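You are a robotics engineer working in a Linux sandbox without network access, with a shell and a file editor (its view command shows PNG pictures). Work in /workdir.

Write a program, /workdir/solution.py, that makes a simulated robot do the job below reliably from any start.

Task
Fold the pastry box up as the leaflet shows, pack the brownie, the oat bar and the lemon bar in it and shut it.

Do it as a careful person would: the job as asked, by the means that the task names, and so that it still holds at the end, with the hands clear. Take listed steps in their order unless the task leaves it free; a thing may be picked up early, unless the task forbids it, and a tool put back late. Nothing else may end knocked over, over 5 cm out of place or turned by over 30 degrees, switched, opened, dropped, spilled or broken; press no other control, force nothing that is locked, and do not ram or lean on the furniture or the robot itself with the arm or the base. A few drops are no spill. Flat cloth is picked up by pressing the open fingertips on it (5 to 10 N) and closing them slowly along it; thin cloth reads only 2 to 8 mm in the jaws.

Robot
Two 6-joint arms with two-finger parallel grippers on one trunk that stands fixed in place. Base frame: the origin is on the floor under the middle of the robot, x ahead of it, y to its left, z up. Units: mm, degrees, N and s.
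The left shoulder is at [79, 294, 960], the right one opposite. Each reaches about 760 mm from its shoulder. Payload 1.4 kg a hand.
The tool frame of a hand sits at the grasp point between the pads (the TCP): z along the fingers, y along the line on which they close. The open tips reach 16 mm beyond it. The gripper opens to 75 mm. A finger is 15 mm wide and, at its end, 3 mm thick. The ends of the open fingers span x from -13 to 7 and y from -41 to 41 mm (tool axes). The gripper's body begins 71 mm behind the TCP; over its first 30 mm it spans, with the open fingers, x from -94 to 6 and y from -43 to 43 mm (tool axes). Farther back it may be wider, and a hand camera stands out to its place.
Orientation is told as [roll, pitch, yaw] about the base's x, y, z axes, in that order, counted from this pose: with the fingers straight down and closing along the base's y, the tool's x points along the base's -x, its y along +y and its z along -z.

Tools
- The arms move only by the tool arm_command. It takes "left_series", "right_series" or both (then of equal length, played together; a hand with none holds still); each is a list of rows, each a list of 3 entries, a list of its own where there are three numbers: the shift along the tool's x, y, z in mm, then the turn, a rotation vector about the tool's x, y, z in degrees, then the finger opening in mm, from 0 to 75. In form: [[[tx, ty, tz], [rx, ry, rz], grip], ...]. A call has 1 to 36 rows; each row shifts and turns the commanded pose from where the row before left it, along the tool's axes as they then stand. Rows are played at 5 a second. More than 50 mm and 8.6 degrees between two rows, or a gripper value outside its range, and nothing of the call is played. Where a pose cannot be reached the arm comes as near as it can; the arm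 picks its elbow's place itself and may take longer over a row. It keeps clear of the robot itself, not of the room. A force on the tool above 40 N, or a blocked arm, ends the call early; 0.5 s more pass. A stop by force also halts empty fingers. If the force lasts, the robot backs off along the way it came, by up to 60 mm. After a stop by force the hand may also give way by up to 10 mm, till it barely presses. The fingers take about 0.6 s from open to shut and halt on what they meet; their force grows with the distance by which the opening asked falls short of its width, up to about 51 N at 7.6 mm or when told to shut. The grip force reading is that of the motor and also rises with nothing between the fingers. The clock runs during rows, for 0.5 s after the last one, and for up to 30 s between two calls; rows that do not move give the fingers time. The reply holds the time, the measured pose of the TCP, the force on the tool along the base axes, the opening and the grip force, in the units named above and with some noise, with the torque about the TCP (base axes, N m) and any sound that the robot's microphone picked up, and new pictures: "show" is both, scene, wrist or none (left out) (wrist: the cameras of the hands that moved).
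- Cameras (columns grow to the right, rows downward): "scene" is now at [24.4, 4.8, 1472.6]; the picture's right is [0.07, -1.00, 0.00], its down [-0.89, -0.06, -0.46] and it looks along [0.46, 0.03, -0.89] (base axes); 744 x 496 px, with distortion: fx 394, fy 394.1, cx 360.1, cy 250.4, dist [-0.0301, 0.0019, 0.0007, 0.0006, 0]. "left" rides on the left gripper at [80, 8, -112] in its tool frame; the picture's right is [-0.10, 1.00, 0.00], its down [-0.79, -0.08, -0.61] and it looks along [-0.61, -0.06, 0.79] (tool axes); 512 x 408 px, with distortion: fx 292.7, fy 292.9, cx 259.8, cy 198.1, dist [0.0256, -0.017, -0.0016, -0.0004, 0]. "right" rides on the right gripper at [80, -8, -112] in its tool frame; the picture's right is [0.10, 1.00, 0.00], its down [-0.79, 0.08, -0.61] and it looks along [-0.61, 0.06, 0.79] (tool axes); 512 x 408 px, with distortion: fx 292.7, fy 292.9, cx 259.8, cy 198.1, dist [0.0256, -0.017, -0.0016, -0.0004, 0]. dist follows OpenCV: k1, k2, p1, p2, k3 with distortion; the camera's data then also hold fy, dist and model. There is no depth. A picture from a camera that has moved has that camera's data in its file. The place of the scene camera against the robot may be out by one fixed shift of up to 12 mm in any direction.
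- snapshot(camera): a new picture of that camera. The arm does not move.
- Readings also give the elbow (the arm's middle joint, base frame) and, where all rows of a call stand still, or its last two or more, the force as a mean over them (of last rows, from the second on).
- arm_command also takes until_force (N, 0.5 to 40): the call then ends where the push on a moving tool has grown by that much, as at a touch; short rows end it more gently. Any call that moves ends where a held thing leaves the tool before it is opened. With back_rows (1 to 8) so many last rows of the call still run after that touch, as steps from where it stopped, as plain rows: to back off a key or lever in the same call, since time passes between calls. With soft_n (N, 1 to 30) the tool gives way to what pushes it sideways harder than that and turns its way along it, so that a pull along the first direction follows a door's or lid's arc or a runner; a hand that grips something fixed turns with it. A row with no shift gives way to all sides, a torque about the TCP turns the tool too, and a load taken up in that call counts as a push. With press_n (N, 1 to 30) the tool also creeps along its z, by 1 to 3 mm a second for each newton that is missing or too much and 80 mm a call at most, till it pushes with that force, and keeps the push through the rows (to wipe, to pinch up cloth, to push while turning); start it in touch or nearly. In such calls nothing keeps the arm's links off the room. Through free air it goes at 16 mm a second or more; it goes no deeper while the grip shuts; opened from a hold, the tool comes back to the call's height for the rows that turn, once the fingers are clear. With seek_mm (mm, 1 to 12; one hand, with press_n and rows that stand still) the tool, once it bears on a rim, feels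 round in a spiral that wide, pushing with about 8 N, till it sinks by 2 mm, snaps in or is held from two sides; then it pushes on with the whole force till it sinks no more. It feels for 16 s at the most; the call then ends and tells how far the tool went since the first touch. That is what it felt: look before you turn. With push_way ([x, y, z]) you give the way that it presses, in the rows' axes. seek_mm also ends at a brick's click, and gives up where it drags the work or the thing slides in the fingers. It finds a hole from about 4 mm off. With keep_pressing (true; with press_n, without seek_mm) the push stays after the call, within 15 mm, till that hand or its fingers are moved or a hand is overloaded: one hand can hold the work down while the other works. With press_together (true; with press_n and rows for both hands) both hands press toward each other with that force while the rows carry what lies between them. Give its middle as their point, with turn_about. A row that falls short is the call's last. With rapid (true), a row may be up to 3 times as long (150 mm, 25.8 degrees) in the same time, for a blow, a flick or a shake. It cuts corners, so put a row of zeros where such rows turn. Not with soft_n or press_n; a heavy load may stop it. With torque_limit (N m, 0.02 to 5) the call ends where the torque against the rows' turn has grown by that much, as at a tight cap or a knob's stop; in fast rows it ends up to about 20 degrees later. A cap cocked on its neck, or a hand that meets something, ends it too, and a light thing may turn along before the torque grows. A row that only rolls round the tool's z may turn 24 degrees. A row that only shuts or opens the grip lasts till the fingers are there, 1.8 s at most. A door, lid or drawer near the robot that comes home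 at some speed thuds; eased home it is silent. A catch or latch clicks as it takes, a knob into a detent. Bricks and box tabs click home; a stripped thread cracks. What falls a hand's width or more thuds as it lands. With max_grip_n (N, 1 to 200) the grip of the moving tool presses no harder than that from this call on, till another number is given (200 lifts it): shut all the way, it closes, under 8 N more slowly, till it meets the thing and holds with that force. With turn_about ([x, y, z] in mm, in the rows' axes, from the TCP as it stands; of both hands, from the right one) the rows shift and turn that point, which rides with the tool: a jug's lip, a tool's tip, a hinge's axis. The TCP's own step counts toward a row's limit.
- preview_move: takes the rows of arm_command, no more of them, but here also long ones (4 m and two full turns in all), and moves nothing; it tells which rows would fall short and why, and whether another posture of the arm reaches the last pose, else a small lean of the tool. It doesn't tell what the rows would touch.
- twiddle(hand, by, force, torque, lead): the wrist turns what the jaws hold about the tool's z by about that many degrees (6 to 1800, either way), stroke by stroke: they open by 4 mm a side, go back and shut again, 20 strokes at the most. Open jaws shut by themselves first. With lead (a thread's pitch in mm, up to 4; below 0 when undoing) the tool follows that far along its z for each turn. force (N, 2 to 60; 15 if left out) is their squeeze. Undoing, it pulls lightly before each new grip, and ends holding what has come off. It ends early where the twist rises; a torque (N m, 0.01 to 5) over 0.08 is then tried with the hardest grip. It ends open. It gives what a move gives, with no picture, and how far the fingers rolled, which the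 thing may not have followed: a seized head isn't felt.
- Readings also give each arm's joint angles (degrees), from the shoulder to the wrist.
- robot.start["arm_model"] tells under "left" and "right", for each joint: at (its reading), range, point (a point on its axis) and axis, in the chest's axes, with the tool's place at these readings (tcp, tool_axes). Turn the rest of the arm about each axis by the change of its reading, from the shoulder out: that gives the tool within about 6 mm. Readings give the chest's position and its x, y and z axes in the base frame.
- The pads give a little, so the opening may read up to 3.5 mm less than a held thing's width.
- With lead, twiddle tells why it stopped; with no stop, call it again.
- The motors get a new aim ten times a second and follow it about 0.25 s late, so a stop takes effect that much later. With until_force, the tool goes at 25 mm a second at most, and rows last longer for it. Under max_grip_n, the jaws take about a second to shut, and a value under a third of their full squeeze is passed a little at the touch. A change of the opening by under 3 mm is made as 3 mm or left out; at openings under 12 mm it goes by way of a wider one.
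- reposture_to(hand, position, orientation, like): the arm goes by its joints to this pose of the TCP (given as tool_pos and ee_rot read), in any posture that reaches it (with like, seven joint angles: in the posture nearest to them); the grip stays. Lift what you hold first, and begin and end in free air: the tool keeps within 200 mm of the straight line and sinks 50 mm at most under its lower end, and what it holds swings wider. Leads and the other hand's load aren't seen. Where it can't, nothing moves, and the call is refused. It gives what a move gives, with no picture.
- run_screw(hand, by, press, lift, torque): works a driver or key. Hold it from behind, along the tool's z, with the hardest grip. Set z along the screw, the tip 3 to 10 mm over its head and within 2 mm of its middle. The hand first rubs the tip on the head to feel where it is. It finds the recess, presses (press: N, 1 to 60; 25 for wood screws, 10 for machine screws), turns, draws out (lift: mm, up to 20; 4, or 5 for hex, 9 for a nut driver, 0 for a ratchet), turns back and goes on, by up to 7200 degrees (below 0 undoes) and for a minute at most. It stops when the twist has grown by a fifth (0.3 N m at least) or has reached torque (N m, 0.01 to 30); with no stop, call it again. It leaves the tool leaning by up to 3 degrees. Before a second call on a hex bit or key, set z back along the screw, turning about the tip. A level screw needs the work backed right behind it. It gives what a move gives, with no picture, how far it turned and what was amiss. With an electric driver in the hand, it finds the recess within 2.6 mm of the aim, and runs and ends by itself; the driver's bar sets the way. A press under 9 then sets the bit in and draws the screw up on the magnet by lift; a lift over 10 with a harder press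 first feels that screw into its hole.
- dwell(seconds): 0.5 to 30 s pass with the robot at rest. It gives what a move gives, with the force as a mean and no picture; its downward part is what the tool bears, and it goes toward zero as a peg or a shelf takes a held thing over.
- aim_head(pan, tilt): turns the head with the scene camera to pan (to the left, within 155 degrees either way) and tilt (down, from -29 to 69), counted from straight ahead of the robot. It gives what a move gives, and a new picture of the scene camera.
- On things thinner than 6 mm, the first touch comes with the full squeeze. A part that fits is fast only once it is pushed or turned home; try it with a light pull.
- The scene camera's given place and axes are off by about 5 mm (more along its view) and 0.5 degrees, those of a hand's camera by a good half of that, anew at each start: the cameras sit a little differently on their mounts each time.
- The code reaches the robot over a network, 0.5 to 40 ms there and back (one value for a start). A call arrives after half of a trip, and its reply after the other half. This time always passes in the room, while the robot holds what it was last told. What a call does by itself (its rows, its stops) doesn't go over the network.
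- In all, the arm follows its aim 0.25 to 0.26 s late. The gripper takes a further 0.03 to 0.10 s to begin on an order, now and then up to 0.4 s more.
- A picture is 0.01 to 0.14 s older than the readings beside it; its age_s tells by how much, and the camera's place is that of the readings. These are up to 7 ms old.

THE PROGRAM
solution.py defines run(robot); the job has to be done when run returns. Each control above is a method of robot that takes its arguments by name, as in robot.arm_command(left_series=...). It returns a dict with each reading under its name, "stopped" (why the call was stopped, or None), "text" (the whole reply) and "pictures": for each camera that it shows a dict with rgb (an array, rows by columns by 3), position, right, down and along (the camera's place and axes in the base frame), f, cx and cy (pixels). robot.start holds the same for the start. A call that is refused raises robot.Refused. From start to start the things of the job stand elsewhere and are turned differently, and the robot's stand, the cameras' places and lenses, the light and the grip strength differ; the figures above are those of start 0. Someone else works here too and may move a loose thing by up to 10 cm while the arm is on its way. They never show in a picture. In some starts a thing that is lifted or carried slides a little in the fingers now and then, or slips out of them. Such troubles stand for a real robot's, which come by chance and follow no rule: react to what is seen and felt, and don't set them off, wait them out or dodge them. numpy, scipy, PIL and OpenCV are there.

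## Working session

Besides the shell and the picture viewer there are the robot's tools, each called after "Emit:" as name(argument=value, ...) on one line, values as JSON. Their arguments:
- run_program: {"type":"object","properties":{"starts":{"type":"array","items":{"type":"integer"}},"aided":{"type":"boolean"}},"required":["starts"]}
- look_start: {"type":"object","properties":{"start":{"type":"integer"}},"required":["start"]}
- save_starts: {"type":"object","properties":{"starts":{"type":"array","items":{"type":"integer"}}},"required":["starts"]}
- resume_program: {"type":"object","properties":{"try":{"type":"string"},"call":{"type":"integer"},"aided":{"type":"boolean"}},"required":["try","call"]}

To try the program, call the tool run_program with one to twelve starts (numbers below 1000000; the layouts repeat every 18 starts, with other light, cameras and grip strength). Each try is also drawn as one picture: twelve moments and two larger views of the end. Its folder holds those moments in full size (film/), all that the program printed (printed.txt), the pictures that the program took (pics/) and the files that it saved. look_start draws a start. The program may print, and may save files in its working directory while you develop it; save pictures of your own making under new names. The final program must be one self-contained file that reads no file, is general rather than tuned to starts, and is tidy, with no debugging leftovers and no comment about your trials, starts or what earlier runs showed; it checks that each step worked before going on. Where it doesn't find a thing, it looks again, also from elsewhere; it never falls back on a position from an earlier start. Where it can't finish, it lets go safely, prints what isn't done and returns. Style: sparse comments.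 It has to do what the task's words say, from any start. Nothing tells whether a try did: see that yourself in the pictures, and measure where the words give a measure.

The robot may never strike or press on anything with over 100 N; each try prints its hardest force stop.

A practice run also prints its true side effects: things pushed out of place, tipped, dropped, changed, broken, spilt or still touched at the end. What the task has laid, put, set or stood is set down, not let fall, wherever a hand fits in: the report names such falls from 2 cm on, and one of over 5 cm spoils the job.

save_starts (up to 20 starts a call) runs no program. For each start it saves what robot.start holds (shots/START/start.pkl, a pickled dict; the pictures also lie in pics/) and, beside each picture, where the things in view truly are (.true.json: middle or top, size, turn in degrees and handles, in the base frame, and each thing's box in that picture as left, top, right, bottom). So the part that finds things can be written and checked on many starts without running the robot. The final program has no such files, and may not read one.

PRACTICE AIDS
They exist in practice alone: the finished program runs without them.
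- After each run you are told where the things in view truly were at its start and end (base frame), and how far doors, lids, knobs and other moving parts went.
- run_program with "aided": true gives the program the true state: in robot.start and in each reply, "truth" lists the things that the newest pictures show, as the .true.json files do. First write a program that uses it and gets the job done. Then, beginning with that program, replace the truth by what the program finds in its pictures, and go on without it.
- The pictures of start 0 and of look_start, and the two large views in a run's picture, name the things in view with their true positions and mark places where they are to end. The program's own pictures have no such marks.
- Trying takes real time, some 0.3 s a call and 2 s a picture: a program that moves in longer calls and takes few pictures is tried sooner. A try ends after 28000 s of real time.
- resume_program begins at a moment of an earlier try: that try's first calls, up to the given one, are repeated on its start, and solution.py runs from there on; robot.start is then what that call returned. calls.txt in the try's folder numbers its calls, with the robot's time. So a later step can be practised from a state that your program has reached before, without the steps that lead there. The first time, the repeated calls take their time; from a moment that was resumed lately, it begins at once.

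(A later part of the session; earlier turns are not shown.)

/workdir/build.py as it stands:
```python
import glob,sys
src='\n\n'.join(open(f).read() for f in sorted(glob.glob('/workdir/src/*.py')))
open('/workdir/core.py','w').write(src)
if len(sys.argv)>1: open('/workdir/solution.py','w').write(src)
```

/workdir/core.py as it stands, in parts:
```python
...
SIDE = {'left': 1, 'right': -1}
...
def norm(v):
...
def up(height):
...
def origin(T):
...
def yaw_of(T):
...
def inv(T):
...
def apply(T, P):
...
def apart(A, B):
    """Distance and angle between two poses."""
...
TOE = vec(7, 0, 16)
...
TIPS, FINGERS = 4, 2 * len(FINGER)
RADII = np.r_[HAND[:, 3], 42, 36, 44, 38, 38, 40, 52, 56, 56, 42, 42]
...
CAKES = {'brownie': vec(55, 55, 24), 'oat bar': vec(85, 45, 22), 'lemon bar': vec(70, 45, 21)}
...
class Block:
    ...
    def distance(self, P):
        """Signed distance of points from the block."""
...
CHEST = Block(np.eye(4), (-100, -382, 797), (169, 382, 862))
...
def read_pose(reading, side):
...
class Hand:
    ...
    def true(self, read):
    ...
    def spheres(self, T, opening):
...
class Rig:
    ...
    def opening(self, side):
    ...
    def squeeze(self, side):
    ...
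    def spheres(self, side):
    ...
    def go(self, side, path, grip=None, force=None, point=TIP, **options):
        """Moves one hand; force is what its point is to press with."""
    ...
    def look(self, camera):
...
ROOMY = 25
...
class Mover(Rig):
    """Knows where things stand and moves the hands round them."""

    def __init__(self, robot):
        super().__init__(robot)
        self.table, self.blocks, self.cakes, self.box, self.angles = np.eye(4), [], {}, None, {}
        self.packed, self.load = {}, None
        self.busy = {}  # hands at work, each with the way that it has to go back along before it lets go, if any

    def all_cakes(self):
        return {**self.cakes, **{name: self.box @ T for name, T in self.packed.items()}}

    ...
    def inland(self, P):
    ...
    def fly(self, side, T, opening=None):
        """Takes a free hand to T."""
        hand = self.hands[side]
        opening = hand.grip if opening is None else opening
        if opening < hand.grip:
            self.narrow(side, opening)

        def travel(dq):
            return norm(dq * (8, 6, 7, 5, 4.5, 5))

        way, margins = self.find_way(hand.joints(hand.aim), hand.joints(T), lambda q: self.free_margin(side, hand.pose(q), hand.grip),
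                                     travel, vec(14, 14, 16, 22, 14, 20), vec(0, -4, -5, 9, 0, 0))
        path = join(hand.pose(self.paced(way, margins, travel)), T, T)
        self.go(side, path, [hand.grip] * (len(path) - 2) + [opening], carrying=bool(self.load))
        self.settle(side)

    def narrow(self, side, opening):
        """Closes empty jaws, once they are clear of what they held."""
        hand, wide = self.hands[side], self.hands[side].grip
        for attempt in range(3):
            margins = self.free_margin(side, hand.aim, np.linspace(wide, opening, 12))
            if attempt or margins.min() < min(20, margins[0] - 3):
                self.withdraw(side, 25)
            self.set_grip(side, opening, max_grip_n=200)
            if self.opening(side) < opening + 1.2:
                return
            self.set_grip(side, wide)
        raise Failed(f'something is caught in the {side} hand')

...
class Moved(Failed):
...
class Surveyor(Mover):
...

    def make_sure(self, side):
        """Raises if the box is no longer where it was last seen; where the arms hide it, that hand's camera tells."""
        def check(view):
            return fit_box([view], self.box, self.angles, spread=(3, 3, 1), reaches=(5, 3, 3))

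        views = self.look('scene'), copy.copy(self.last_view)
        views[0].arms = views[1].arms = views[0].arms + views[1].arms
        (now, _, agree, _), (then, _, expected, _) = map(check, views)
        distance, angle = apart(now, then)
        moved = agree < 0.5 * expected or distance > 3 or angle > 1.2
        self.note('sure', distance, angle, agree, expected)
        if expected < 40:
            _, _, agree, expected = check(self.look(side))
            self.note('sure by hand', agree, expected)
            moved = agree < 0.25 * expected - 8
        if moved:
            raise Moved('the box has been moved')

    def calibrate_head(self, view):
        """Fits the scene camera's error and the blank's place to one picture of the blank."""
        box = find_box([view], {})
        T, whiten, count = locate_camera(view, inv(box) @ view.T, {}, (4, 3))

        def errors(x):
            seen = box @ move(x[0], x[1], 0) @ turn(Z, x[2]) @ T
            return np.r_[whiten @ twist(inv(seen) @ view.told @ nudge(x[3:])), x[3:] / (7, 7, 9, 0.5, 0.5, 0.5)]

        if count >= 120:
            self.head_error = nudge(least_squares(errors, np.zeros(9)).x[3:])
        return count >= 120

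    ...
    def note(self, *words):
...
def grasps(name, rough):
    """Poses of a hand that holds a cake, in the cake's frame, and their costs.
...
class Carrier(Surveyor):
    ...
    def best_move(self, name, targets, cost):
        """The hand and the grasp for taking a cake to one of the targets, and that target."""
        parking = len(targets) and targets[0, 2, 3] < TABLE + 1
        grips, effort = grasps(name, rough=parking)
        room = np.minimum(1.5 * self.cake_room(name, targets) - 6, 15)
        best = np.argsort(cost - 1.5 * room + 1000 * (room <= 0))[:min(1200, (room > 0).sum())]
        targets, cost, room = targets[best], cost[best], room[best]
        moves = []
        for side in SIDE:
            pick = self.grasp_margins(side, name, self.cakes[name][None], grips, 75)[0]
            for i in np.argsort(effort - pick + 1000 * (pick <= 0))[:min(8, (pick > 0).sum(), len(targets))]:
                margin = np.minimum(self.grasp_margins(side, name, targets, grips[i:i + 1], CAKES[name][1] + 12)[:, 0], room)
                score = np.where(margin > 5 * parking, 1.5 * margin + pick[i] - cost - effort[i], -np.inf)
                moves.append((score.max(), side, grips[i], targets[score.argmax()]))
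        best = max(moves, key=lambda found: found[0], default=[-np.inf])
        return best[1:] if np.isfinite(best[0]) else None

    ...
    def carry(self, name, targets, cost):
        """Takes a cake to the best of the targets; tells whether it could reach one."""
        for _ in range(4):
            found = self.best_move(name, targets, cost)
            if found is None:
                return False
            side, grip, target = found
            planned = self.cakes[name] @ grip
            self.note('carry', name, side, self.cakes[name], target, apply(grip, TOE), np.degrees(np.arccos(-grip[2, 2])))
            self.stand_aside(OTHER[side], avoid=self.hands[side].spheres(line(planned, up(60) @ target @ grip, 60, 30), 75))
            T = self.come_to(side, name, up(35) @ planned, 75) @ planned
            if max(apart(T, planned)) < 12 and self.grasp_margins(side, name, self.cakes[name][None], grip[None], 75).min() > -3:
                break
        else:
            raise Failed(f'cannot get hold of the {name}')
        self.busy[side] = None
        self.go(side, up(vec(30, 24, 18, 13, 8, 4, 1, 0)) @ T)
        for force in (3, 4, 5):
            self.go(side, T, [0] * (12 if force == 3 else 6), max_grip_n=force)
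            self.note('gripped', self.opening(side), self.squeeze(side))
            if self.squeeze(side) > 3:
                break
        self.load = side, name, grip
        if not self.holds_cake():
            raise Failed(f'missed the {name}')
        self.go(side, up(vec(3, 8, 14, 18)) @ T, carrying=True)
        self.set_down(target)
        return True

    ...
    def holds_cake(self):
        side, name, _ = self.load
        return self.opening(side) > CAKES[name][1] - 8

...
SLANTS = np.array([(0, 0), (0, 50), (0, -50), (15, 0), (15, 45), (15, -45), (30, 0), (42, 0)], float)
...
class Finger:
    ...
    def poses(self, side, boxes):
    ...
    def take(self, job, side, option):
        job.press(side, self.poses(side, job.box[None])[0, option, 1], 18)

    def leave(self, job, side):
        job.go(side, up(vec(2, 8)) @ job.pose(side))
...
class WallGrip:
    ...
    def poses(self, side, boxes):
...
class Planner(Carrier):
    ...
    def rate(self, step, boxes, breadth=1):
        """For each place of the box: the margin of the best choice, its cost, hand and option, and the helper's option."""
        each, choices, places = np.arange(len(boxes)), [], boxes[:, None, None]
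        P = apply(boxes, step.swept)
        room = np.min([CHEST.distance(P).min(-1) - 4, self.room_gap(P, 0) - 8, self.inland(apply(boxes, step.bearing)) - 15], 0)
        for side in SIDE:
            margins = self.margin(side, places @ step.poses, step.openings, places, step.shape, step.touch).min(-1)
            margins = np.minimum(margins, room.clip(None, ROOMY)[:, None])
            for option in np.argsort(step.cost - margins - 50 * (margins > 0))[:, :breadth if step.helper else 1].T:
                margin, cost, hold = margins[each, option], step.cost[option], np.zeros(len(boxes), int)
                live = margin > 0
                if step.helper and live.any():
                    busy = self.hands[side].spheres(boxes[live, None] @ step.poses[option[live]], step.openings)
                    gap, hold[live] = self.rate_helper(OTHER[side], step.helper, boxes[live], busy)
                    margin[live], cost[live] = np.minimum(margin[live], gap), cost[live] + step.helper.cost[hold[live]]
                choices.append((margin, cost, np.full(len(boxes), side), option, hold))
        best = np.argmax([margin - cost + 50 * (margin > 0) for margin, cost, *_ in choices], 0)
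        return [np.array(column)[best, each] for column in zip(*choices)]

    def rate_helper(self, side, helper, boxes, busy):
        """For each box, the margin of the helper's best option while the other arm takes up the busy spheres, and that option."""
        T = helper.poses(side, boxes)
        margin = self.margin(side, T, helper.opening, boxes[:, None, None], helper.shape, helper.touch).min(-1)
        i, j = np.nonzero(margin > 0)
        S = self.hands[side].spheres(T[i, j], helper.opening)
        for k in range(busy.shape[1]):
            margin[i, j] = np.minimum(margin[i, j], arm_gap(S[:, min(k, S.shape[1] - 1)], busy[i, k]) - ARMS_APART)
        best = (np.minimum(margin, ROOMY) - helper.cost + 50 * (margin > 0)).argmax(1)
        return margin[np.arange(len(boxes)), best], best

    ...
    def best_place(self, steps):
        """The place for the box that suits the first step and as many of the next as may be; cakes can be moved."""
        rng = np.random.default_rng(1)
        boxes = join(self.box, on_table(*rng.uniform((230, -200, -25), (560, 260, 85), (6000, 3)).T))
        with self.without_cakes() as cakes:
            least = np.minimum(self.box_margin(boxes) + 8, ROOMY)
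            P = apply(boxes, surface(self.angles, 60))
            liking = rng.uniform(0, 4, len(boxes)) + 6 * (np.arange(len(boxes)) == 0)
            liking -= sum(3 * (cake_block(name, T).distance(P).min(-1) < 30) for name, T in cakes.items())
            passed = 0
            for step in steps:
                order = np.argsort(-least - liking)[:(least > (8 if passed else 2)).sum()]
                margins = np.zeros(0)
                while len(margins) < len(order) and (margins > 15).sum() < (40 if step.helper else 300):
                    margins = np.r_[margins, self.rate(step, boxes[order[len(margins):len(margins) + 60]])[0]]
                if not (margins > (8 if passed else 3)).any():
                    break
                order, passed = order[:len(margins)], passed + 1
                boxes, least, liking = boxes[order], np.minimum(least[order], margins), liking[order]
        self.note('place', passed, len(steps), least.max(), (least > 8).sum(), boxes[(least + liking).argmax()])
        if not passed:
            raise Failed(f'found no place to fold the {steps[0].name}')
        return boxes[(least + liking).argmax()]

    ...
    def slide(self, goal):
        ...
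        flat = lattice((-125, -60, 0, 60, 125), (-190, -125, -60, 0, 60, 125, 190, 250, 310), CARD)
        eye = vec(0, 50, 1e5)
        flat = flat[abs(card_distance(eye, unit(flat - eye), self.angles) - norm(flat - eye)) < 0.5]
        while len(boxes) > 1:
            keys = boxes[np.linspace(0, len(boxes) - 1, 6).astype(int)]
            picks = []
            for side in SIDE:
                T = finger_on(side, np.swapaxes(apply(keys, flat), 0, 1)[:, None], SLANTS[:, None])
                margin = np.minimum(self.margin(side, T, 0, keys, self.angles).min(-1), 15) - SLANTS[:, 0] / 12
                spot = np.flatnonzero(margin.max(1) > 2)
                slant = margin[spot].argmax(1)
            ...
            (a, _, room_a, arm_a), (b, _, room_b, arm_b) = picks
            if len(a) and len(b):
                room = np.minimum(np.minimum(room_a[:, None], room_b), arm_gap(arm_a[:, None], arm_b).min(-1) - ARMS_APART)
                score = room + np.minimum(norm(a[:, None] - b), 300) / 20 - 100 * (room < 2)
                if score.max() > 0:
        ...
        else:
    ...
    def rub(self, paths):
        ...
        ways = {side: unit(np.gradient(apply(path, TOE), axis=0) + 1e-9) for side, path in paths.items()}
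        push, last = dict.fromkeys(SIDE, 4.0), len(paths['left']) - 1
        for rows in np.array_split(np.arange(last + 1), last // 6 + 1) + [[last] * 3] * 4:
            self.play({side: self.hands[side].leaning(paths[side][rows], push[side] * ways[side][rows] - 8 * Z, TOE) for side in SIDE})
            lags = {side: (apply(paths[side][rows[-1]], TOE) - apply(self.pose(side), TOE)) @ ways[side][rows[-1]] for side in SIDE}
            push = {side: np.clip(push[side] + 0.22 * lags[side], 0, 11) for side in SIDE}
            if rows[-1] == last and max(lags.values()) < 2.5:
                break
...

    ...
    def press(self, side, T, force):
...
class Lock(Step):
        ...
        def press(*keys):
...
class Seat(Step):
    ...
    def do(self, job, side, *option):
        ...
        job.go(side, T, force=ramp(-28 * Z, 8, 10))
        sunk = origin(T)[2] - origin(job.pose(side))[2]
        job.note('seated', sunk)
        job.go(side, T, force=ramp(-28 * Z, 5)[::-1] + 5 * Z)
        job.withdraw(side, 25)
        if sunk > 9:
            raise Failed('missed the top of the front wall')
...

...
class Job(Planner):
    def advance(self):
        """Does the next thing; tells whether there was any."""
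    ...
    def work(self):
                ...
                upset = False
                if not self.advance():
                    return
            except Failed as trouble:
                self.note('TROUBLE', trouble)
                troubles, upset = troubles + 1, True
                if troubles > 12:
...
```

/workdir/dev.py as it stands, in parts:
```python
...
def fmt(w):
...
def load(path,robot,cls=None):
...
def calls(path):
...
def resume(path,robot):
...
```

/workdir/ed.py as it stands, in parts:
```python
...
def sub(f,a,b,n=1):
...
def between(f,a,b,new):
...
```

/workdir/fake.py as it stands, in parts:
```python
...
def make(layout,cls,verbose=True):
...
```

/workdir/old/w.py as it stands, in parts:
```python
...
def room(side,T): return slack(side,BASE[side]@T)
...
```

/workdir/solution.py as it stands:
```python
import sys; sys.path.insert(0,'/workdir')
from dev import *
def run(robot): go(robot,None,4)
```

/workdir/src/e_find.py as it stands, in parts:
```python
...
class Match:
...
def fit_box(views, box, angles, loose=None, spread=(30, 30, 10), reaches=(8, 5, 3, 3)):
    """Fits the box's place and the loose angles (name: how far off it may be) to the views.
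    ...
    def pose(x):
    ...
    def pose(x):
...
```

```bash
cd /workdir; python3 lg.py 089_start9 left,right 133 152 | cut -c1-260; ls runs/089_start9/pics | sed -n 1,200p | grep png | tr '\n' ' ' | tail -c 600; cat ov.py
```

```text
133 x3 | tip [ 523.8 -204.5   49.6] lag [ 1.2 -1.5  1.4] rot [ 0.1 -0.1  0. ] o 0.0 g 41.5 F [-2.  2.  1.] | tip [ 267.3 -264.7  186.8] lag [-0.5  1.3 -0.8] rot [-0.1  0.1  0. ] o 0.0 g 42.1 F [ 0. -0. -0.] 
134 x16 | tip [239.   84.7 188.6] lag [ 0.7  1.3 -1.2] rot [-0.3 -0.1 -0.2] o 0.0 g 41.6 F [ 2. -1.  1.] | tip [ 267.3 -264.6  186.8] lag [-0.5  1.4 -0.8] rot [-0.1  0.1  0. ] o 0.0 g 41.4 F [ 1. -0.  1.] 
135 x11 | tip [279.5 182.5  28.1] lag [ 0.9 -0.3  1.9] rot [ 0.1  0.1 -0. ] o 0.0 g 41.8 F [-0.  0.  0.] | tip [ 267.3 -264.7  186.8] lag [-0.5  1.3 -0.8] rot [-0.1  0.1  0. ] o 0.0 g 41.8 F [-0.  0. -0.] 
136 x6 | tip [278.4 182.4   1.9] lag [ 0.1 -0.4  0.6] rot [0.  0.1 0.1] o 0.0 g 41.9 F [0. 0. 1.] | tip [ 267.3 -264.7  186.8] lag [-0.5  1.3 -0.8] rot [-0.1  0.1  0. ] o 0.0 g 42.3 F [-0.  0.  0.] 
137 x6 | tip [278.3 182.5   1.1] lag [0.7 2.7 2.4] rot [-0.3  0.5 -0. ] o 0.0 g 41.3 F [ 1. -0. 12.] | tip [ 267.3 -264.6  186.8] lag [-0.5  1.4 -0.8] rot [-0.1  0.1  0. ] o 0.0 g 41.8 F [0. 0. 0.] 
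138 x20 | tip [278.3 182.5   1.1] lag [0.7 2.7 2.4] rot [-0.3  0.6 -0. ] o 0.0 g 41.6 F [ 1. -2. 11.] | tip [ 318.  -119.5   24. ] lag [-0.9  0.8  0.5] rot [0.1 0.  0. ] o 0.0 g 41.7 F [ 0. -1.  2.] 
139 x6 | tip [278.7 182.6   1.1] lag [1.1 2.8 2.4] rot [-0.4  0.6 -0. ] o 0.0 g 41.4 F [-0. -1. 11.] | tip [ 325.9 -114.5    3.8] lag [-2.8 -1.2  2.4] rot [ 0.2  0.5 -0.1] o 0.0 g 41.8 F [-9. -7. 28.] 
140 x6 | tip [278.7 182.6   1.2] lag [1.1 2.8 2.5] rot [-0.4  0.6 -0. ] o 0.0 g 41.4 F [ 1. -1. 13.] | tip [ 324.4 -114.9    2.2] lag [7.3 6.3 7.7] rot [-0.3 -2.2  0. ] o 0.0 g 41.8 F [-8. -6. 28.] 
142 x6 | tip [278.8 183.6   1.6] lag [0. 0. 0.] rot [0. 0. 0.] o 0.0 g 41.9 F [-0. -0.  7.] | tip [ 326.4 -113.6    4.3] lag [0. 0. 0.] rot [0. 0. 0.] o 0.8 g 4.2 F [-5. -3. 17.] 
143 repos | tip [279.4 183.1   2. ] lag [ 0.6 -0.5  0.4] rot [0. 0. 0.] o 0.0 g 40.9 F [-0. -1.  2.] | tip [ 326.8 -113.8    4. ] lag [ 0.3 -0.3 -0.3] rot [ 0.  -0.1 -0. ] o 0.8 g 4.3 F [-5. -3. 19.] 
144 repos | tip [279.3 183.1   1.9] lag [ 0.5 -0.5  0.3] rot [0. 0. 0.] o 0.0 g 41.7 F [ 1. -1.  1.] | tip [ 326.8 -113.     5.2] lag [0.3 0.6 0.9] rot [-0.1 -0.2 -0. ] o 0.3 g 1.5 F [-1. -0.  5.] 
145 x1 | tip [279.3 183.1   1.9] lag [ 0.5 -0.5  0.3] rot [0. 0. 0.] o 0.0 g 41.9 F [ 1. -1.  1.] | tip [ 327.  -112.2    5.4] lag [0.2 0.8 0.2] rot [ 0.1  0.1 -0.1] o 0.1 g 0.7 F [-1. -0.  0.] 
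146 x4 | tip [279.3 183.2   1.9] lag [ 0.5 -0.4  0.3] rot [ 0.1 -0.  -0. ] o 0.0 g 42.2 F [ 0. -0.  0.] | tip [ 326.9 -112.3    5.3] lag [0.2 0.7 0.1] rot [-0.   0.1 -0.1] o 0.1 g 0.5 F [-0. -1.  1.] 
147 x6 | tip [279.2 183.2   1.9] lag [ 0.4 -0.4  0.3] rot [ 0.1 -0.  -0. ] o 0.0 g 42.1 F [-0.  0.  1.] | tip [ 308.  -127.8   55.4] lag [ 0.6 -0.5  0.1] rot [0.  0.1 0.1] o 0.0 g 0.0 F [-1.  1. -3.] 
148 x1 | tip [279.3 182.9   2. ] lag [ 0.1 -0.3  0.1] rot [-0. -0.  0.] o 0.0 g 41.4 F [-0.  0.  1.] | tip [ 307.8 -127.9   55.3] lag [ 0.5 -0.6  0. ] rot [0.  0.2 0.1] o 0.0 g 0.0 F [ 0.  1. -2.] 
149 x4 | tip [279.4 182.8   2. ] lag [ 0.2 -0.4  0.1] rot [-0. -0.  0.] o 0.0 g 41.4 F [-1.  0.  1.] | tip [ 307.8 -127.9   55.3] lag [ 0.5 -0.6  0. ] rot [0.  0.2 0.1] o 0.0 g 0.0 F [ 1.  1. -1.] 
150 x6 | tip [278.2 183.8  55.4] lag [-0.7 -0.2 -1.3] rot [0.1 0.1 0.1] o 0.0 g 41.3 F [ 2. -1. -1.] | tip [ 307.8 -127.9   55.4] lag [ 0.5 -0.6  0.1] rot [0.  0.2 0.1] o 0.0 g 0.0 F [-1. -0. -0.] 
151 x10 | tip [268.2 258.5 188.5] lag [ 0.3 -1.  -0.4] rot [-0.1  0.   0.3] o 0.0 g 41.4 F [ 0. -1. -1.] | tip [ 307.8 -127.8   55.4] lag [ 0.5 -0.5  0.1] rot [0.  0.2 0.1] o 0.0 g 0.0 F [ 0.  0. -1.] 
152 x16 | tip [268.4 258.4 188.8] lag [ 0.5 -1.1 -0.1] rot [-0.1  0.   0. ] o 0.0 g 41.6 F [ 1.  0. -0.] | tip [ 303.6 -161.8  188.7] lag [-0.4 -0.3  0.8] rot [ 0.1 -0.1 -0.1] o 0.0 g 0.1 F [-1. -1. -2.] 
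scene.png 006_scene.png 007_scene.png 010_scene.png 013_left.png 015_left.png 019_left.png 022_left.png 026_left.png 028_left.png 032_left.png 035_left.png 038_scene.png 042_right.png 044_right.png 048_right.png 051_right.png 055_right.png 057_right.png 061_right.png 064_right.png 067_scene.png 068_scene.png 072_scene.png 087_left.png 090_scene.png 092_scene.png 119_left.png 123_scene.png 125_scene.png 145_left.png 146_scene.png 150_left.png 170_scene.png 182_scene.png 183_scene.png 191_scene.png 203_scene.png 204_scene.png 212_scene.png 224_scene.png 225_scene.png 233_scene.png 237_scene.png # ov.py run n... : overlay of the fitted box (green: matched points, red: the model's outline) on the views
from dev import *
ims=[]
for n in sys.argv[2:]:
    o=pickle.load(open('runs/%s/obs_%04d.pkl'%(sys.argv[1],int(n)),'rb')); ang={**o['angles'],**o['found']}
    for d in o['views']:
        v=unpack_view(d); P=apply(o['box'],surface(ang)); uv=v.pixels(P)
        if v.read is None: lo=np.maximum(uv.min(0)-15,0).astype(int); hi=np.minimum(uv.max(0)+15,v.rgb.shape[1::-1]).astype(int)
        else: lo=np.zeros(2,int); hi=np.array(v.rgb.shape[1::-1])
        k=min(740/(hi-lo)[0],560/(hi-lo)[1]); im=cv2.resize(v.rgb[lo[1]:hi[1],lo[0]:hi[0],::-1],None,fx=k,fy=k,interpolation=cv2.INTER_CUBIC)
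        px=lambda p:tuple(np.round((p-lo+0.5)*k-0.5).astype(int).tolist())
        for p in v.pixels(apply(o['box'],EDGES.placed(ang)[0]))[::2]: cv2.circle(im,px(p),1,(0,0,255),-1)
        for part in Match(v,inv(o['box'])@v.T,ang,4*v.slop).parts:
            for p in part[3]: cv2.circle(im,px(p),1,(0,255,0),-1)
        ims.append(np.pad(im,((0,560-im.shape[0]),(0,740-im.shape[1]),(0,0))))
if len(ims)%2: ims.append(0*ims[0])
cv2.imwrite('v/a.png',np.vstack([np.hstack(ims[i:i+2]) for i in range(0,len(ims),2)]))
```

```bash
cd /workdir; cat > e1.py <<'E'
from dev import *
class R: start={'truth':[]}; Refused=Exception
import glob
print(sorted(glob.glob('runs/089_start9/ck*')))
J=resume('089_start9/ck0154',R())
for n,k,a,r,c in calls('089_start9'):
    if 138<=n<=144 and 'right_tool_pos' in r:
        h=J.hands['right']; T=h.true(read_pose(r,'right')); S=h.spheres(T,0)
        print(n,r['right_joint angles'],r['right_ft_force'],r['right_ft_torque'],'toe',apply(T,TOE),'inland',J.inland(apply(T,TOE)).round(),'chest',(CHEST.distance(S)-RADII).min().round(),(CHEST.distance(S)-RADII).argmin(),'low',(S[:,2]-RADII-740).round()[FINGERS:].min(), 'pitch',np.degrees(np.arccos(-T[2,2])).round())
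        if n==142: print(r['text'][:600])
print(J.inland(origin(J.box)),yaw_of(J.table))
E
python3 e1.py; ls runs/089_start9/film runs/089_start9/*.png; sed -n 138,146p runs/089_start9/calls.txt
```

```text
['runs/089_start9/ck0054.pkl', 'runs/089_start9/ck0072.pkl', 'runs/089_start9/ck0100.pkl', 'runs/089_start9/ck0120.pkl', 'runs/089_start9/ck0154.pkl', 'runs/089_start9/ck0174.pkl', 'runs/089_start9/ck0194.pkl']
138 [35.0, 13.8, 0.0, 145.4, -9.3, 90.5, 2.3] [0.4, -0.7, 1.6] [0.04, 0.04, 0.01] toe [ 312.2 -122.5  765.1] inland -3.0 chest 11.0 35 low 89.0 pitch 30.0
139 [35.0, 20.2, 0.0, 143.6, -13.4, 90.6, 2.2] [-9.2, -7.3, 27.6] [-0.09, 0.1, -0.03] toe [ 320.5 -117.3  745.4] inland 7.0 chest 19.0 35 low 70.0 pitch 29.0
140 [34.8, 20.4, 0.0, 143.7, -13.5, 90.2, 2.2] [-7.6, -6.4, 27.7] [-0.02, 0.05, -0.01] toe [ 319.1 -117.7  743.9] inland 5.0 chest 19.0 35 low 69.0 pitch 29.0
142 [34.6, 21.0, 0.0, 140.6, -8.6, 89.8, 2.1] [-4.6, -2.6, 17.2] [-0.08, 0.06, -0.03] toe [ 320.9 -116.5  745.9] inland 7.0 chest 23.0 35 low 77.0 pitch 27.0
runs/089_start9/film.png

runs/089_start9/film:
00_0s.png
01_33s.png
02_70s.png
03_110s.png
04_143s.png
05_201s.png
06_242s.png
07_319s.png
08_389s.png
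09_437s.png
10_478s.png
11_488s.png
138 340.4 s arm_command
139 342.1 s arm_command
140 343.8 s arm_command
141 343.8 s snapshot
142 345.4 s arm_command
143 346.1 s reposture_to
144 346.9 s reposture_to
145 347.6 s arm_command
146 348.9 s arm_commandTraceback (most recent call last):
  File "/workdir/e1.py", line 10, in <module>
    if n==142: print(r['text'][:600])
                     ~^^^^^^^^
KeyError: 'text'
```

```bash
cd /workdir; cat > e1.py <<'E'
from dev import *
for n in (496,506,522,540):
    o=pickle.load(open('runs/089_start5/obs_%04d.pkl'%n,'rb')); print(n,fmt(o['box']),fmt(o['tbox']))
E
python3 e1.py; python3 lg.py 089_start5 left,right 496 503 | cut -c1-260;  python3 lg.py 089_start5 left,right 540 546 | cut -c1-260; python3 ov.py 089_start5 496 540
```

```text
496 (349.3 89.2 0 y24.4) (339.0 89.0 0 y25.0)
506 (354.2 86.8 0 y24.2) (344.0 86.0 0 y25.0)
522 (358.3 84.7 0 y24.1) (348.0 84.0 0 y24.0)
540 (361.4 83.1 0 y24.0) (351.0 82.0 0 y24.0)
497 x16 | tip [360.2 143.6  10.5] lag [-1.2  1.2  0.4] rot [0.2 0.1 0.1] o 0.0 g 39.9 F [1. 0. 0.] | tip [ 296.7 -161.6  190.6] lag [ 0.1 -0.2  0.5] rot [-0.1  0.2  0.4] o 0.0 g 39.1 F [ 0.  1. -1.] 
498 x6 | tip [377.5 134.2  -5.5] lag [ 1.4 -0.1  3.1] rot [ 0.2 -0.7  0. ] o 0.0 g 39.9 F [-2.  2.  5.] | tip [ 296.8 -161.6  190.7] lag [ 0.1 -0.2  0.6] rot [-0.1  0.1  0.4] o 0.0 g 39.7 F [ 1. -0.  0.] 
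499 x6 | tip [373.8 136.5  -9.4] lag [ 36.5 -18.6  22. ] rot [-0.  -9.9  0.2] o 0.0 g 40.3 F [-6.  4. 24.] | tip [ 296.9 -161.6  190.7] lag [ 0.2 -0.2  0.6] rot [-0.1  0.1  0.4] o 0.0 g 39.6 F [-0.  2. -1.] 
500 x10 | tip [374.1 136.5  -9.3] lag [ 36.7 -18.6  22.1] rot [-0.1 -9.9  0.2] o 0.0 g 40.1 F [-6.  4. 24.] | tip [416.8 -78.5  53.2] lag [-0.1 -1.4  1.3] rot [ 0.1  0.3 -0.1] o 57.2 g 0.2 F [-2. -2.  0.] 
502 x2 | tip [377.8 133.9  -5.4] lag [ 3.8 -2.6  3.9] rot [ 0.3 -1.4  0.2] o 0.0 g 40.3 F [-1.  1.  2.] | tip [416.8 -78.5  53.2] lag [-0.1 -1.4  1.3] rot [ 0.1  0.3 -0.1] o 57.2 g 0.0 F [-2. -0. -0.] 
503 x4 | tip [377.8 134.1  -5.4] lag [ 3.8 -2.4  3.9] rot [ 0.3 -1.4  0.2] o 0.0 g 39.9 F [-1. -0.  0.] | tip [416.8 -78.5  53.1] lag [-0.1 -1.4  1.2] rot [ 0.1  0.3 -0.1] o 57.2 g 0.0 F [-2. -1.  0.] 
541 x16 | tip [372.8 135.8  11.3] lag [-1.   0.   0.9] rot [0.4 0.1 0.1] o 0.0 g 39.8 F [-0. -0.  0.] | tip [ 296.3 -162.   190.2] lag [-0.4 -0.5 -0. ] rot [0.1 0.3 0.2] o 0.0 g 39.3 F [1. 1. 0.] 
542 x6 | tip [388.8 127.3  -5.3] lag [ 0.4 -0.5  2.9] rot [ 0.3 -0.4 -0. ] o 0.0 g 40.4 F [-4.  3.  8.] | tip [ 296.3 -162.1  190.2] lag [-0.4 -0.6 -0. ] rot [0.1 0.3 0.2] o 0.0 g 39.7 F [1. 1. 0.] 
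543 x6 | tip [385.7 129.   -8.7] lag [ 36.3 -19.7  23.2] rot [-0.1 -9.6  0.1] o 0.0 g 40.2 F [-5.  2. 24.] | tip [ 296.3 -162.1  190.2] lag [-0.4 -0.6 -0. ] rot [0.1 0.3 0.2] o 0.0 g 39.4 F [1. 0. 0.] 
544 x10 | tip [385.8 129.   -8.7] lag [ 36.4 -19.7  23.2] rot [-0.2 -9.7  0.1] o 0.0 g 40.1 F [-4.  3. 23.] | tip [430.  -92.8  48. ] lag [-0.2 -2.5 -0.7] rot [0.3 0.1 0.2] o 53.7 g 0.1 F [ 3.  0. -0.] 
546 aim_h | tip [385.9 128.9  -8.7] lag [ 36.5 -19.8  23.2] rot [-0.2 -9.7  0.1] o 0.0 g 39.7 F [-4.  2. 23.] | tip [430.  -92.8  48. ] lag [-0.2 -2.5 -0.7] rot [0.3 0.1 0.2] o 53.7 g 0.0 F [ 2.  1. -1.] 
```

View /workdir/v/a.png

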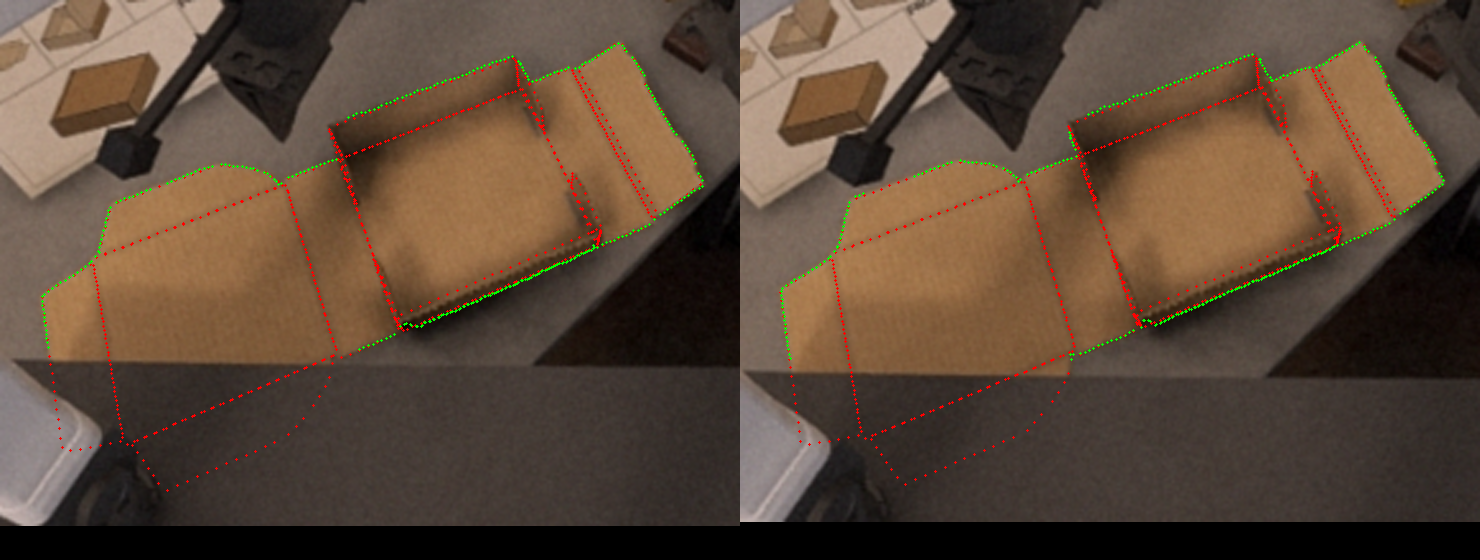

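```bash
cd /workdir; cat > e1.py <<'E'
from dev import *
for run,spans in (('089_start0',[(180,194),(203,211),(416,426),(491,499)]),('089_start5',[(263,272),(384,393),(484,490)])):
    C=calls(run)
    for a,b in spans:
        for side in SIDE:
            print(run,a,side,[tuple(int(x) for x in np.round(r[side+'_ft_force'])) for n,k,arg,r,c in C if a<=n<=b and k=='arm_command'])
E
python3 e1.py | sed 's/, /,/g' | cut -c1-220
```

```text
089_start0 180 left [(-2,-2,10),(-1,-2,10),(0,-1,8),(-1,-1,9),(-2,-2,9),(-3,-1,7),(1,-1,3),(-1,-3,10),(4,0,13),(6,0,7),(5,2,12),(7,2,13),(7,0,12),(6,1,12)]
089_start0 180 right [(2,0,-1),(1,1,0),(-5,-4,12),(-3,-4,21),(-10,-5,21),(-6,-2,8),(-5,-3,8),(-6,-4,8),(3,-4,13),(-3,-6,11),(-2,-5,9),(-1,-6,9),(-1,-3,11),(-2,-4,11)]
089_start0 203 left [(2,-2,12),(2,-1,13),(0,-1,11),(2,3,9),(2,-3,15),(4,-4,12),(5,-4,12),(6,-4,9)]
089_start0 203 right [(-2,-2,1),(-2,-2,0),(0,0,11),(-8,-2,10),(-3,-8,8),(-1,-7,8),(3,-1,11),(5,0,9)]
089_start0 416 left [(0,0,7),(0,1,8),(1,0,8),(0,0,7),(-6,1,7),(-6,0,9),(-5,0,8),(-5,1,7),(1,4,8),(-4,4,12)]
089_start0 416 right [(0,0,1),(-2,-3,0),(-2,-1,0),(3,3,12),(1,5,10),(2,5,10),(4,4,11),(5,5,11),(3,5,13),(4,5,13)]
089_start0 491 left [(2,-2,10),(1,-1,11),(1,-1,10),(6,0,12),(-4,0,7),(-2,0,6),(-3,0,5),(3,1,9)]
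089_start0 491 right [(-2,-1,0),(1,0,4),(-2,-2,11),(8,0,14),(9,2,16),(11,2,19),(9,2,18),(-6,-1,10)]
089_start5 263 left [(0,0,15),(0,0,14),(0,0,15),(0,1,15),(-6,0,6),(4,-5,17),(2,-3,18),(2,-2,18),(2,-2,16)]
089_start5 263 right [(1,1,-1),(0,0,1),(-1,-1,1),(3,2,11),(5,5,11),(6,1,8),(4,-2,10),(5,0,10),(7,1,12)]
089_start5 384 left [(0,2,19),(0,0,20),(0,2,19),(0,2,19),(-2,11,24),(-3,6,13),(-2,6,11),(-2,6,13),(-2,2,2)]
089_start5 384 right [(1,1,-1),(-2,-2,0),(-2,-3,1),(3,3,12),(0,6,9),(0,6,13),(1,4,13),(-1,5,11),(2,6,10)]
089_start5 484 left [(1,-3,15),(1,-2,14),(1,-1,15),(4,0,17),(6,2,14),(5,1,19)]
089_start5 484 right [(-2,-2,-1),(1,0,3),(-2,-2,11),(9,1,14),(9,2,16),(10,4,17)]
```

```bash
cd /workdir; cat ed.py; cat > e1.py <<'E'
from ed import *
sub('j','''        sunk = origin(T)[2] - origin(job.pose(side))[2]
        job.note('seated', sunk)
''','''        sunk, aimed = (origin(T)[2] - origin(pose)[2] for pose in (job.pose(side), job.hands[side].aim))
        job.note('seated', sunk, aimed)
''')
sub('j','if sunk > 9:','if sunk > 0.55 * aimed + 4:')
between('h','''        for force in (3, 4, 5):''','''        self.load = side, name, grip''','''        tightest = 0.86 * CAKES[name][1]  # a soft cake would be dented beyond this
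        for force in (3, 4, 5):
            self.go(side, T, [tightest] * (12 if force == 3 else 6), max_grip_n=force)
            self.note('gripped', self.opening(side), self.squeeze(side))
            if self.squeeze(side) > 3 or self.opening(side) < tightest + 2.5:
                break
''')
sub('h','''        side, name, _ = self.load
        return self.opening(side) > CAKES[name][1] - 8''','''        return self.squeeze(self.load[0]) > 1.1''')
sub('f','''        if opening < hand.grip:
            self.narrow(side, opening)''','''        if opening < hand.grip - 3.5:
            self.narrow(side, opening)''')
sub('f','if self.opening(side) < opening + 1.2:','if self.opening(side) < opening + (3 if opening else 1.2):')
between('g','    def make_sure(self, side):','    def calibrate_head','''    def compare(self):
        """A new view, the box's shift since it was last seen, and how many edge points that both show agree now and agreed then."""
        view = self.look('scene')
        views = copy.copy(view), copy.copy(self.last_view)
        views[0].arms = views[1].arms = view.arms + self.last_view.arms
        (now, _, agree, _), (then, _, expected, _) = map(self.check, views)
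        return view, now @ inv(then), agree, expected

    def check(self, view):
        return fit_box([view], self.box, self.angles, spread=(4, 4, 1), reaches=(8, 5, 3, 3))

    def follow(self):
        """Takes in a small shift of the box, as a pressing finger may make."""
        view, shift, agree, expected = self.compare()
        self.note('follow', *apart(shift @ self.box, self.box), agree, expected)
        if agree > max(80, 0.75 * expected):
            self.box, self.last_view = shift @ self.box, view

    def make_sure(self, side):
        """Raises if the box is no longer where it was last seen; where the arms hide it, that hand's camera tells."""
        _, shift, agree, expected = self.compare()
        distance, angle = apart(shift @ self.box, self.box)
        moved = agree < 0.5 * expected or distance > 3 or angle > 1.2
        self.note('sure', distance, angle, agree, expected)
        if expected < 40:
            _, _, agree, expected = self.check(self.look(side))
            self.note('sure by hand', agree, expected)
            moved = agree < 0.25 * expected - 8
        if moved:
            raise Moved('the box has been moved')

''')
sub('i','''        job.press(side, self.poses(side, job.box[None])[0, option, 1], 18)
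''','''        job.press(side, self.poses(side, job.box[None])[0, option, 1], 18)
        job.follow()
''')
sub('i','''        push, last = dict.fromkeys(SIDE, 4.0), len(paths['left']) - 1
        for rows in np.array_split(np.arange(last + 1), last // 6 + 1) + [[last] * 3] * 4:
''','''        push, last = dict.fromkeys(SIDE, 4.0), len(paths['left']) - 1
        for rows in np.array_split(np.arange(last + 1), last // 6 + 1) + [[last] * 3] * 4:
            for side in SIDE:
                borne = self.reading[side + '_ft_force'][2]
                paths[side] = up(0.15 * (borne - np.clip(borne, 6, 16))) @ paths[side]
''')
sub('i','''                margin = np.minimum(self.margin(side, T, 0, keys, self.angles).min(-1), 15) - SLANTS[:, 0] / 12
''','''                margin = np.minimum(self.margin(side, T, 0, keys, self.angles), self.inland(apply(T, TOE)) - 10)
                margin = margin.min(-1).clip(None, 15) - SLANTS[:, 0] / 12
''')
sub('i','''score = room + np.minimum(norm(a[:, None] - b), 300) / 20 - 100 * (room < 2)''','''score = room + np.minimum(norm(a[:, None] - b), 300) / 20 - 100 * (room < 2) + self.whim(room.shape)''')
sub('i','''        for side in SIDE:
            margins = self.margin(side, places @ step.poses''','''        for side, costs in zip(SIDE, step.cost + self.whim((2, len(step.cost)))):
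            margins = self.margin(side, places @ step.poses''')
sub('i','np.argsort(step.cost - margins - 50 * (margins > 0))','np.argsort(costs - margins - 50 * (margins > 0))')
sub('i','margins[each, option], step.cost[option], np.zeros','margins[each, option], costs[option], np.zeros')
sub('i','best = (np.minimum(margin, ROOMY) - helper.cost + 50 * (margin > 0)).argmax(1)','best = (np.minimum(margin, ROOMY) - helper.cost - self.whim(len(helper.cost)) + 50 * (margin > 0)).argmax(1)')
sub('i','rng = np.random.default_rng(1)','rng = np.random.default_rng(1 + self.setbacks)')
sub('h','''        grips, effort = grasps(name, rough=parking)
''','''        grips, effort = grasps(name, rough=parking)
        effort = effort + self.whim(len(effort))
''')
sub('f','''    def all_cakes(self):''','''    def whim(self, shape):
        """Random costs, so that what has just failed is tried another way."""
        return np.random.default_rng(self.setbacks).uniform(0, 4 * min(self.setbacks, 3), shape)

    def all_cakes(self):''')
sub('f','''    """Knows where things stand and moves the hands round them."""
''','''    """Knows where things stand and moves the hands round them."""
    setbacks = 0
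''')
sub('l','''                if not self.advance():
                    return
''','''                if not self.advance():
                    return
                self.setbacks = 0
''')
sub('l','troubles, upset = troubles + 1, True','troubles, self.setbacks, upset = troubles + 1, self.setbacks + 1, True')
E
python3 e1.py; python3 build.py; grep -n "def fit_box" -A32 src/e_find.py
```

```text
import glob
def path(f): return glob.glob('/workdir/src/'+f+'_*.py')[0]
def sub(f,a,b,n=1):
    f=path(f); s=open(f).read(); assert a in s,(f,a[:70]); open(f,'w').write(s.replace(a,b,n))
def between(f,a,b,new):
    f=path(f); s=open(f).read(); i=s.index(a); j=s.index(b,i) if b else len(s); open(f,'w').write(s[:i]+new+s[j:])
108:def fit_box(views, box, angles, loose=None, spread=(30, 30, 10), reaches=(8, 5, 3, 3)):
109-    """Fits the box's place and the loose angles (name: how far off it may be) to the views.
110-
111-    Gives the pose, the angles, and how many of the outline's points agree and were to be seen.
112-    """
113-    loose = loose or {}
114-
115-    def state(x):
116-        changed = {name: angles.get(name, 0) + d for name, d in zip(loose, x[3:])}
117-        return move(x[0], x[1], 0) @ box @ turn(Z, x[2]), {**angles, **changed}
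118-
119-    def errors(x):
120-        pose, folds = state(x)
121-        return np.concatenate([m.errors(inv(pose) @ m.view.T, folds) / m.view.slop for m in matches])
122-
123-    x = np.zeros(3 + len(loose))
124-    for reach in reaches:
125-        pose, folds = state(x)
126-        matches = [Match(v, inv(pose) @ v.T, folds, reach * v.slop) for v in views]
127-        x = solve(errors, np.r_[spread, list(loose.values())], reach / 4, x)
128-    return *state(x), int((abs(errors(x)) < 1.3).sum()), sum(m.expected for m in matches)
129-
130-
131-def best_angles(views, box, angles, name, spread):
132-    """Sets one angle to what the views bear out most, within twice its spread."""
133-    def support(change):
134-        folds = {**angles, name: angles.get(name, 0) + change}
135-        matches = [Match(v, inv(box) @ v.T, folds, 4 * v.slop, names=with_children([name])) for v in views]
136-        errors = np.concatenate([m.errors(inv(box) @ m.view.T, folds) / m.view.slop for m in matches])
137-        return np.exp(-(errors / 2.5) ** 2).sum() - 0.3 * sum(m.expected for m in matches) - 3 * (change / spread) ** 2
138-
139-    return {**angles, name: angles.get(name, 0) + max(np.arange(-2 * spread, 2 * spread + 1, 4), key=support)}
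140-
```

```bash
cd /workdir; cat solution.py
```

```text
import sys; sys.path.insert(0,'/workdir')
from dev import *
def run(robot): go(robot,None,4)
```

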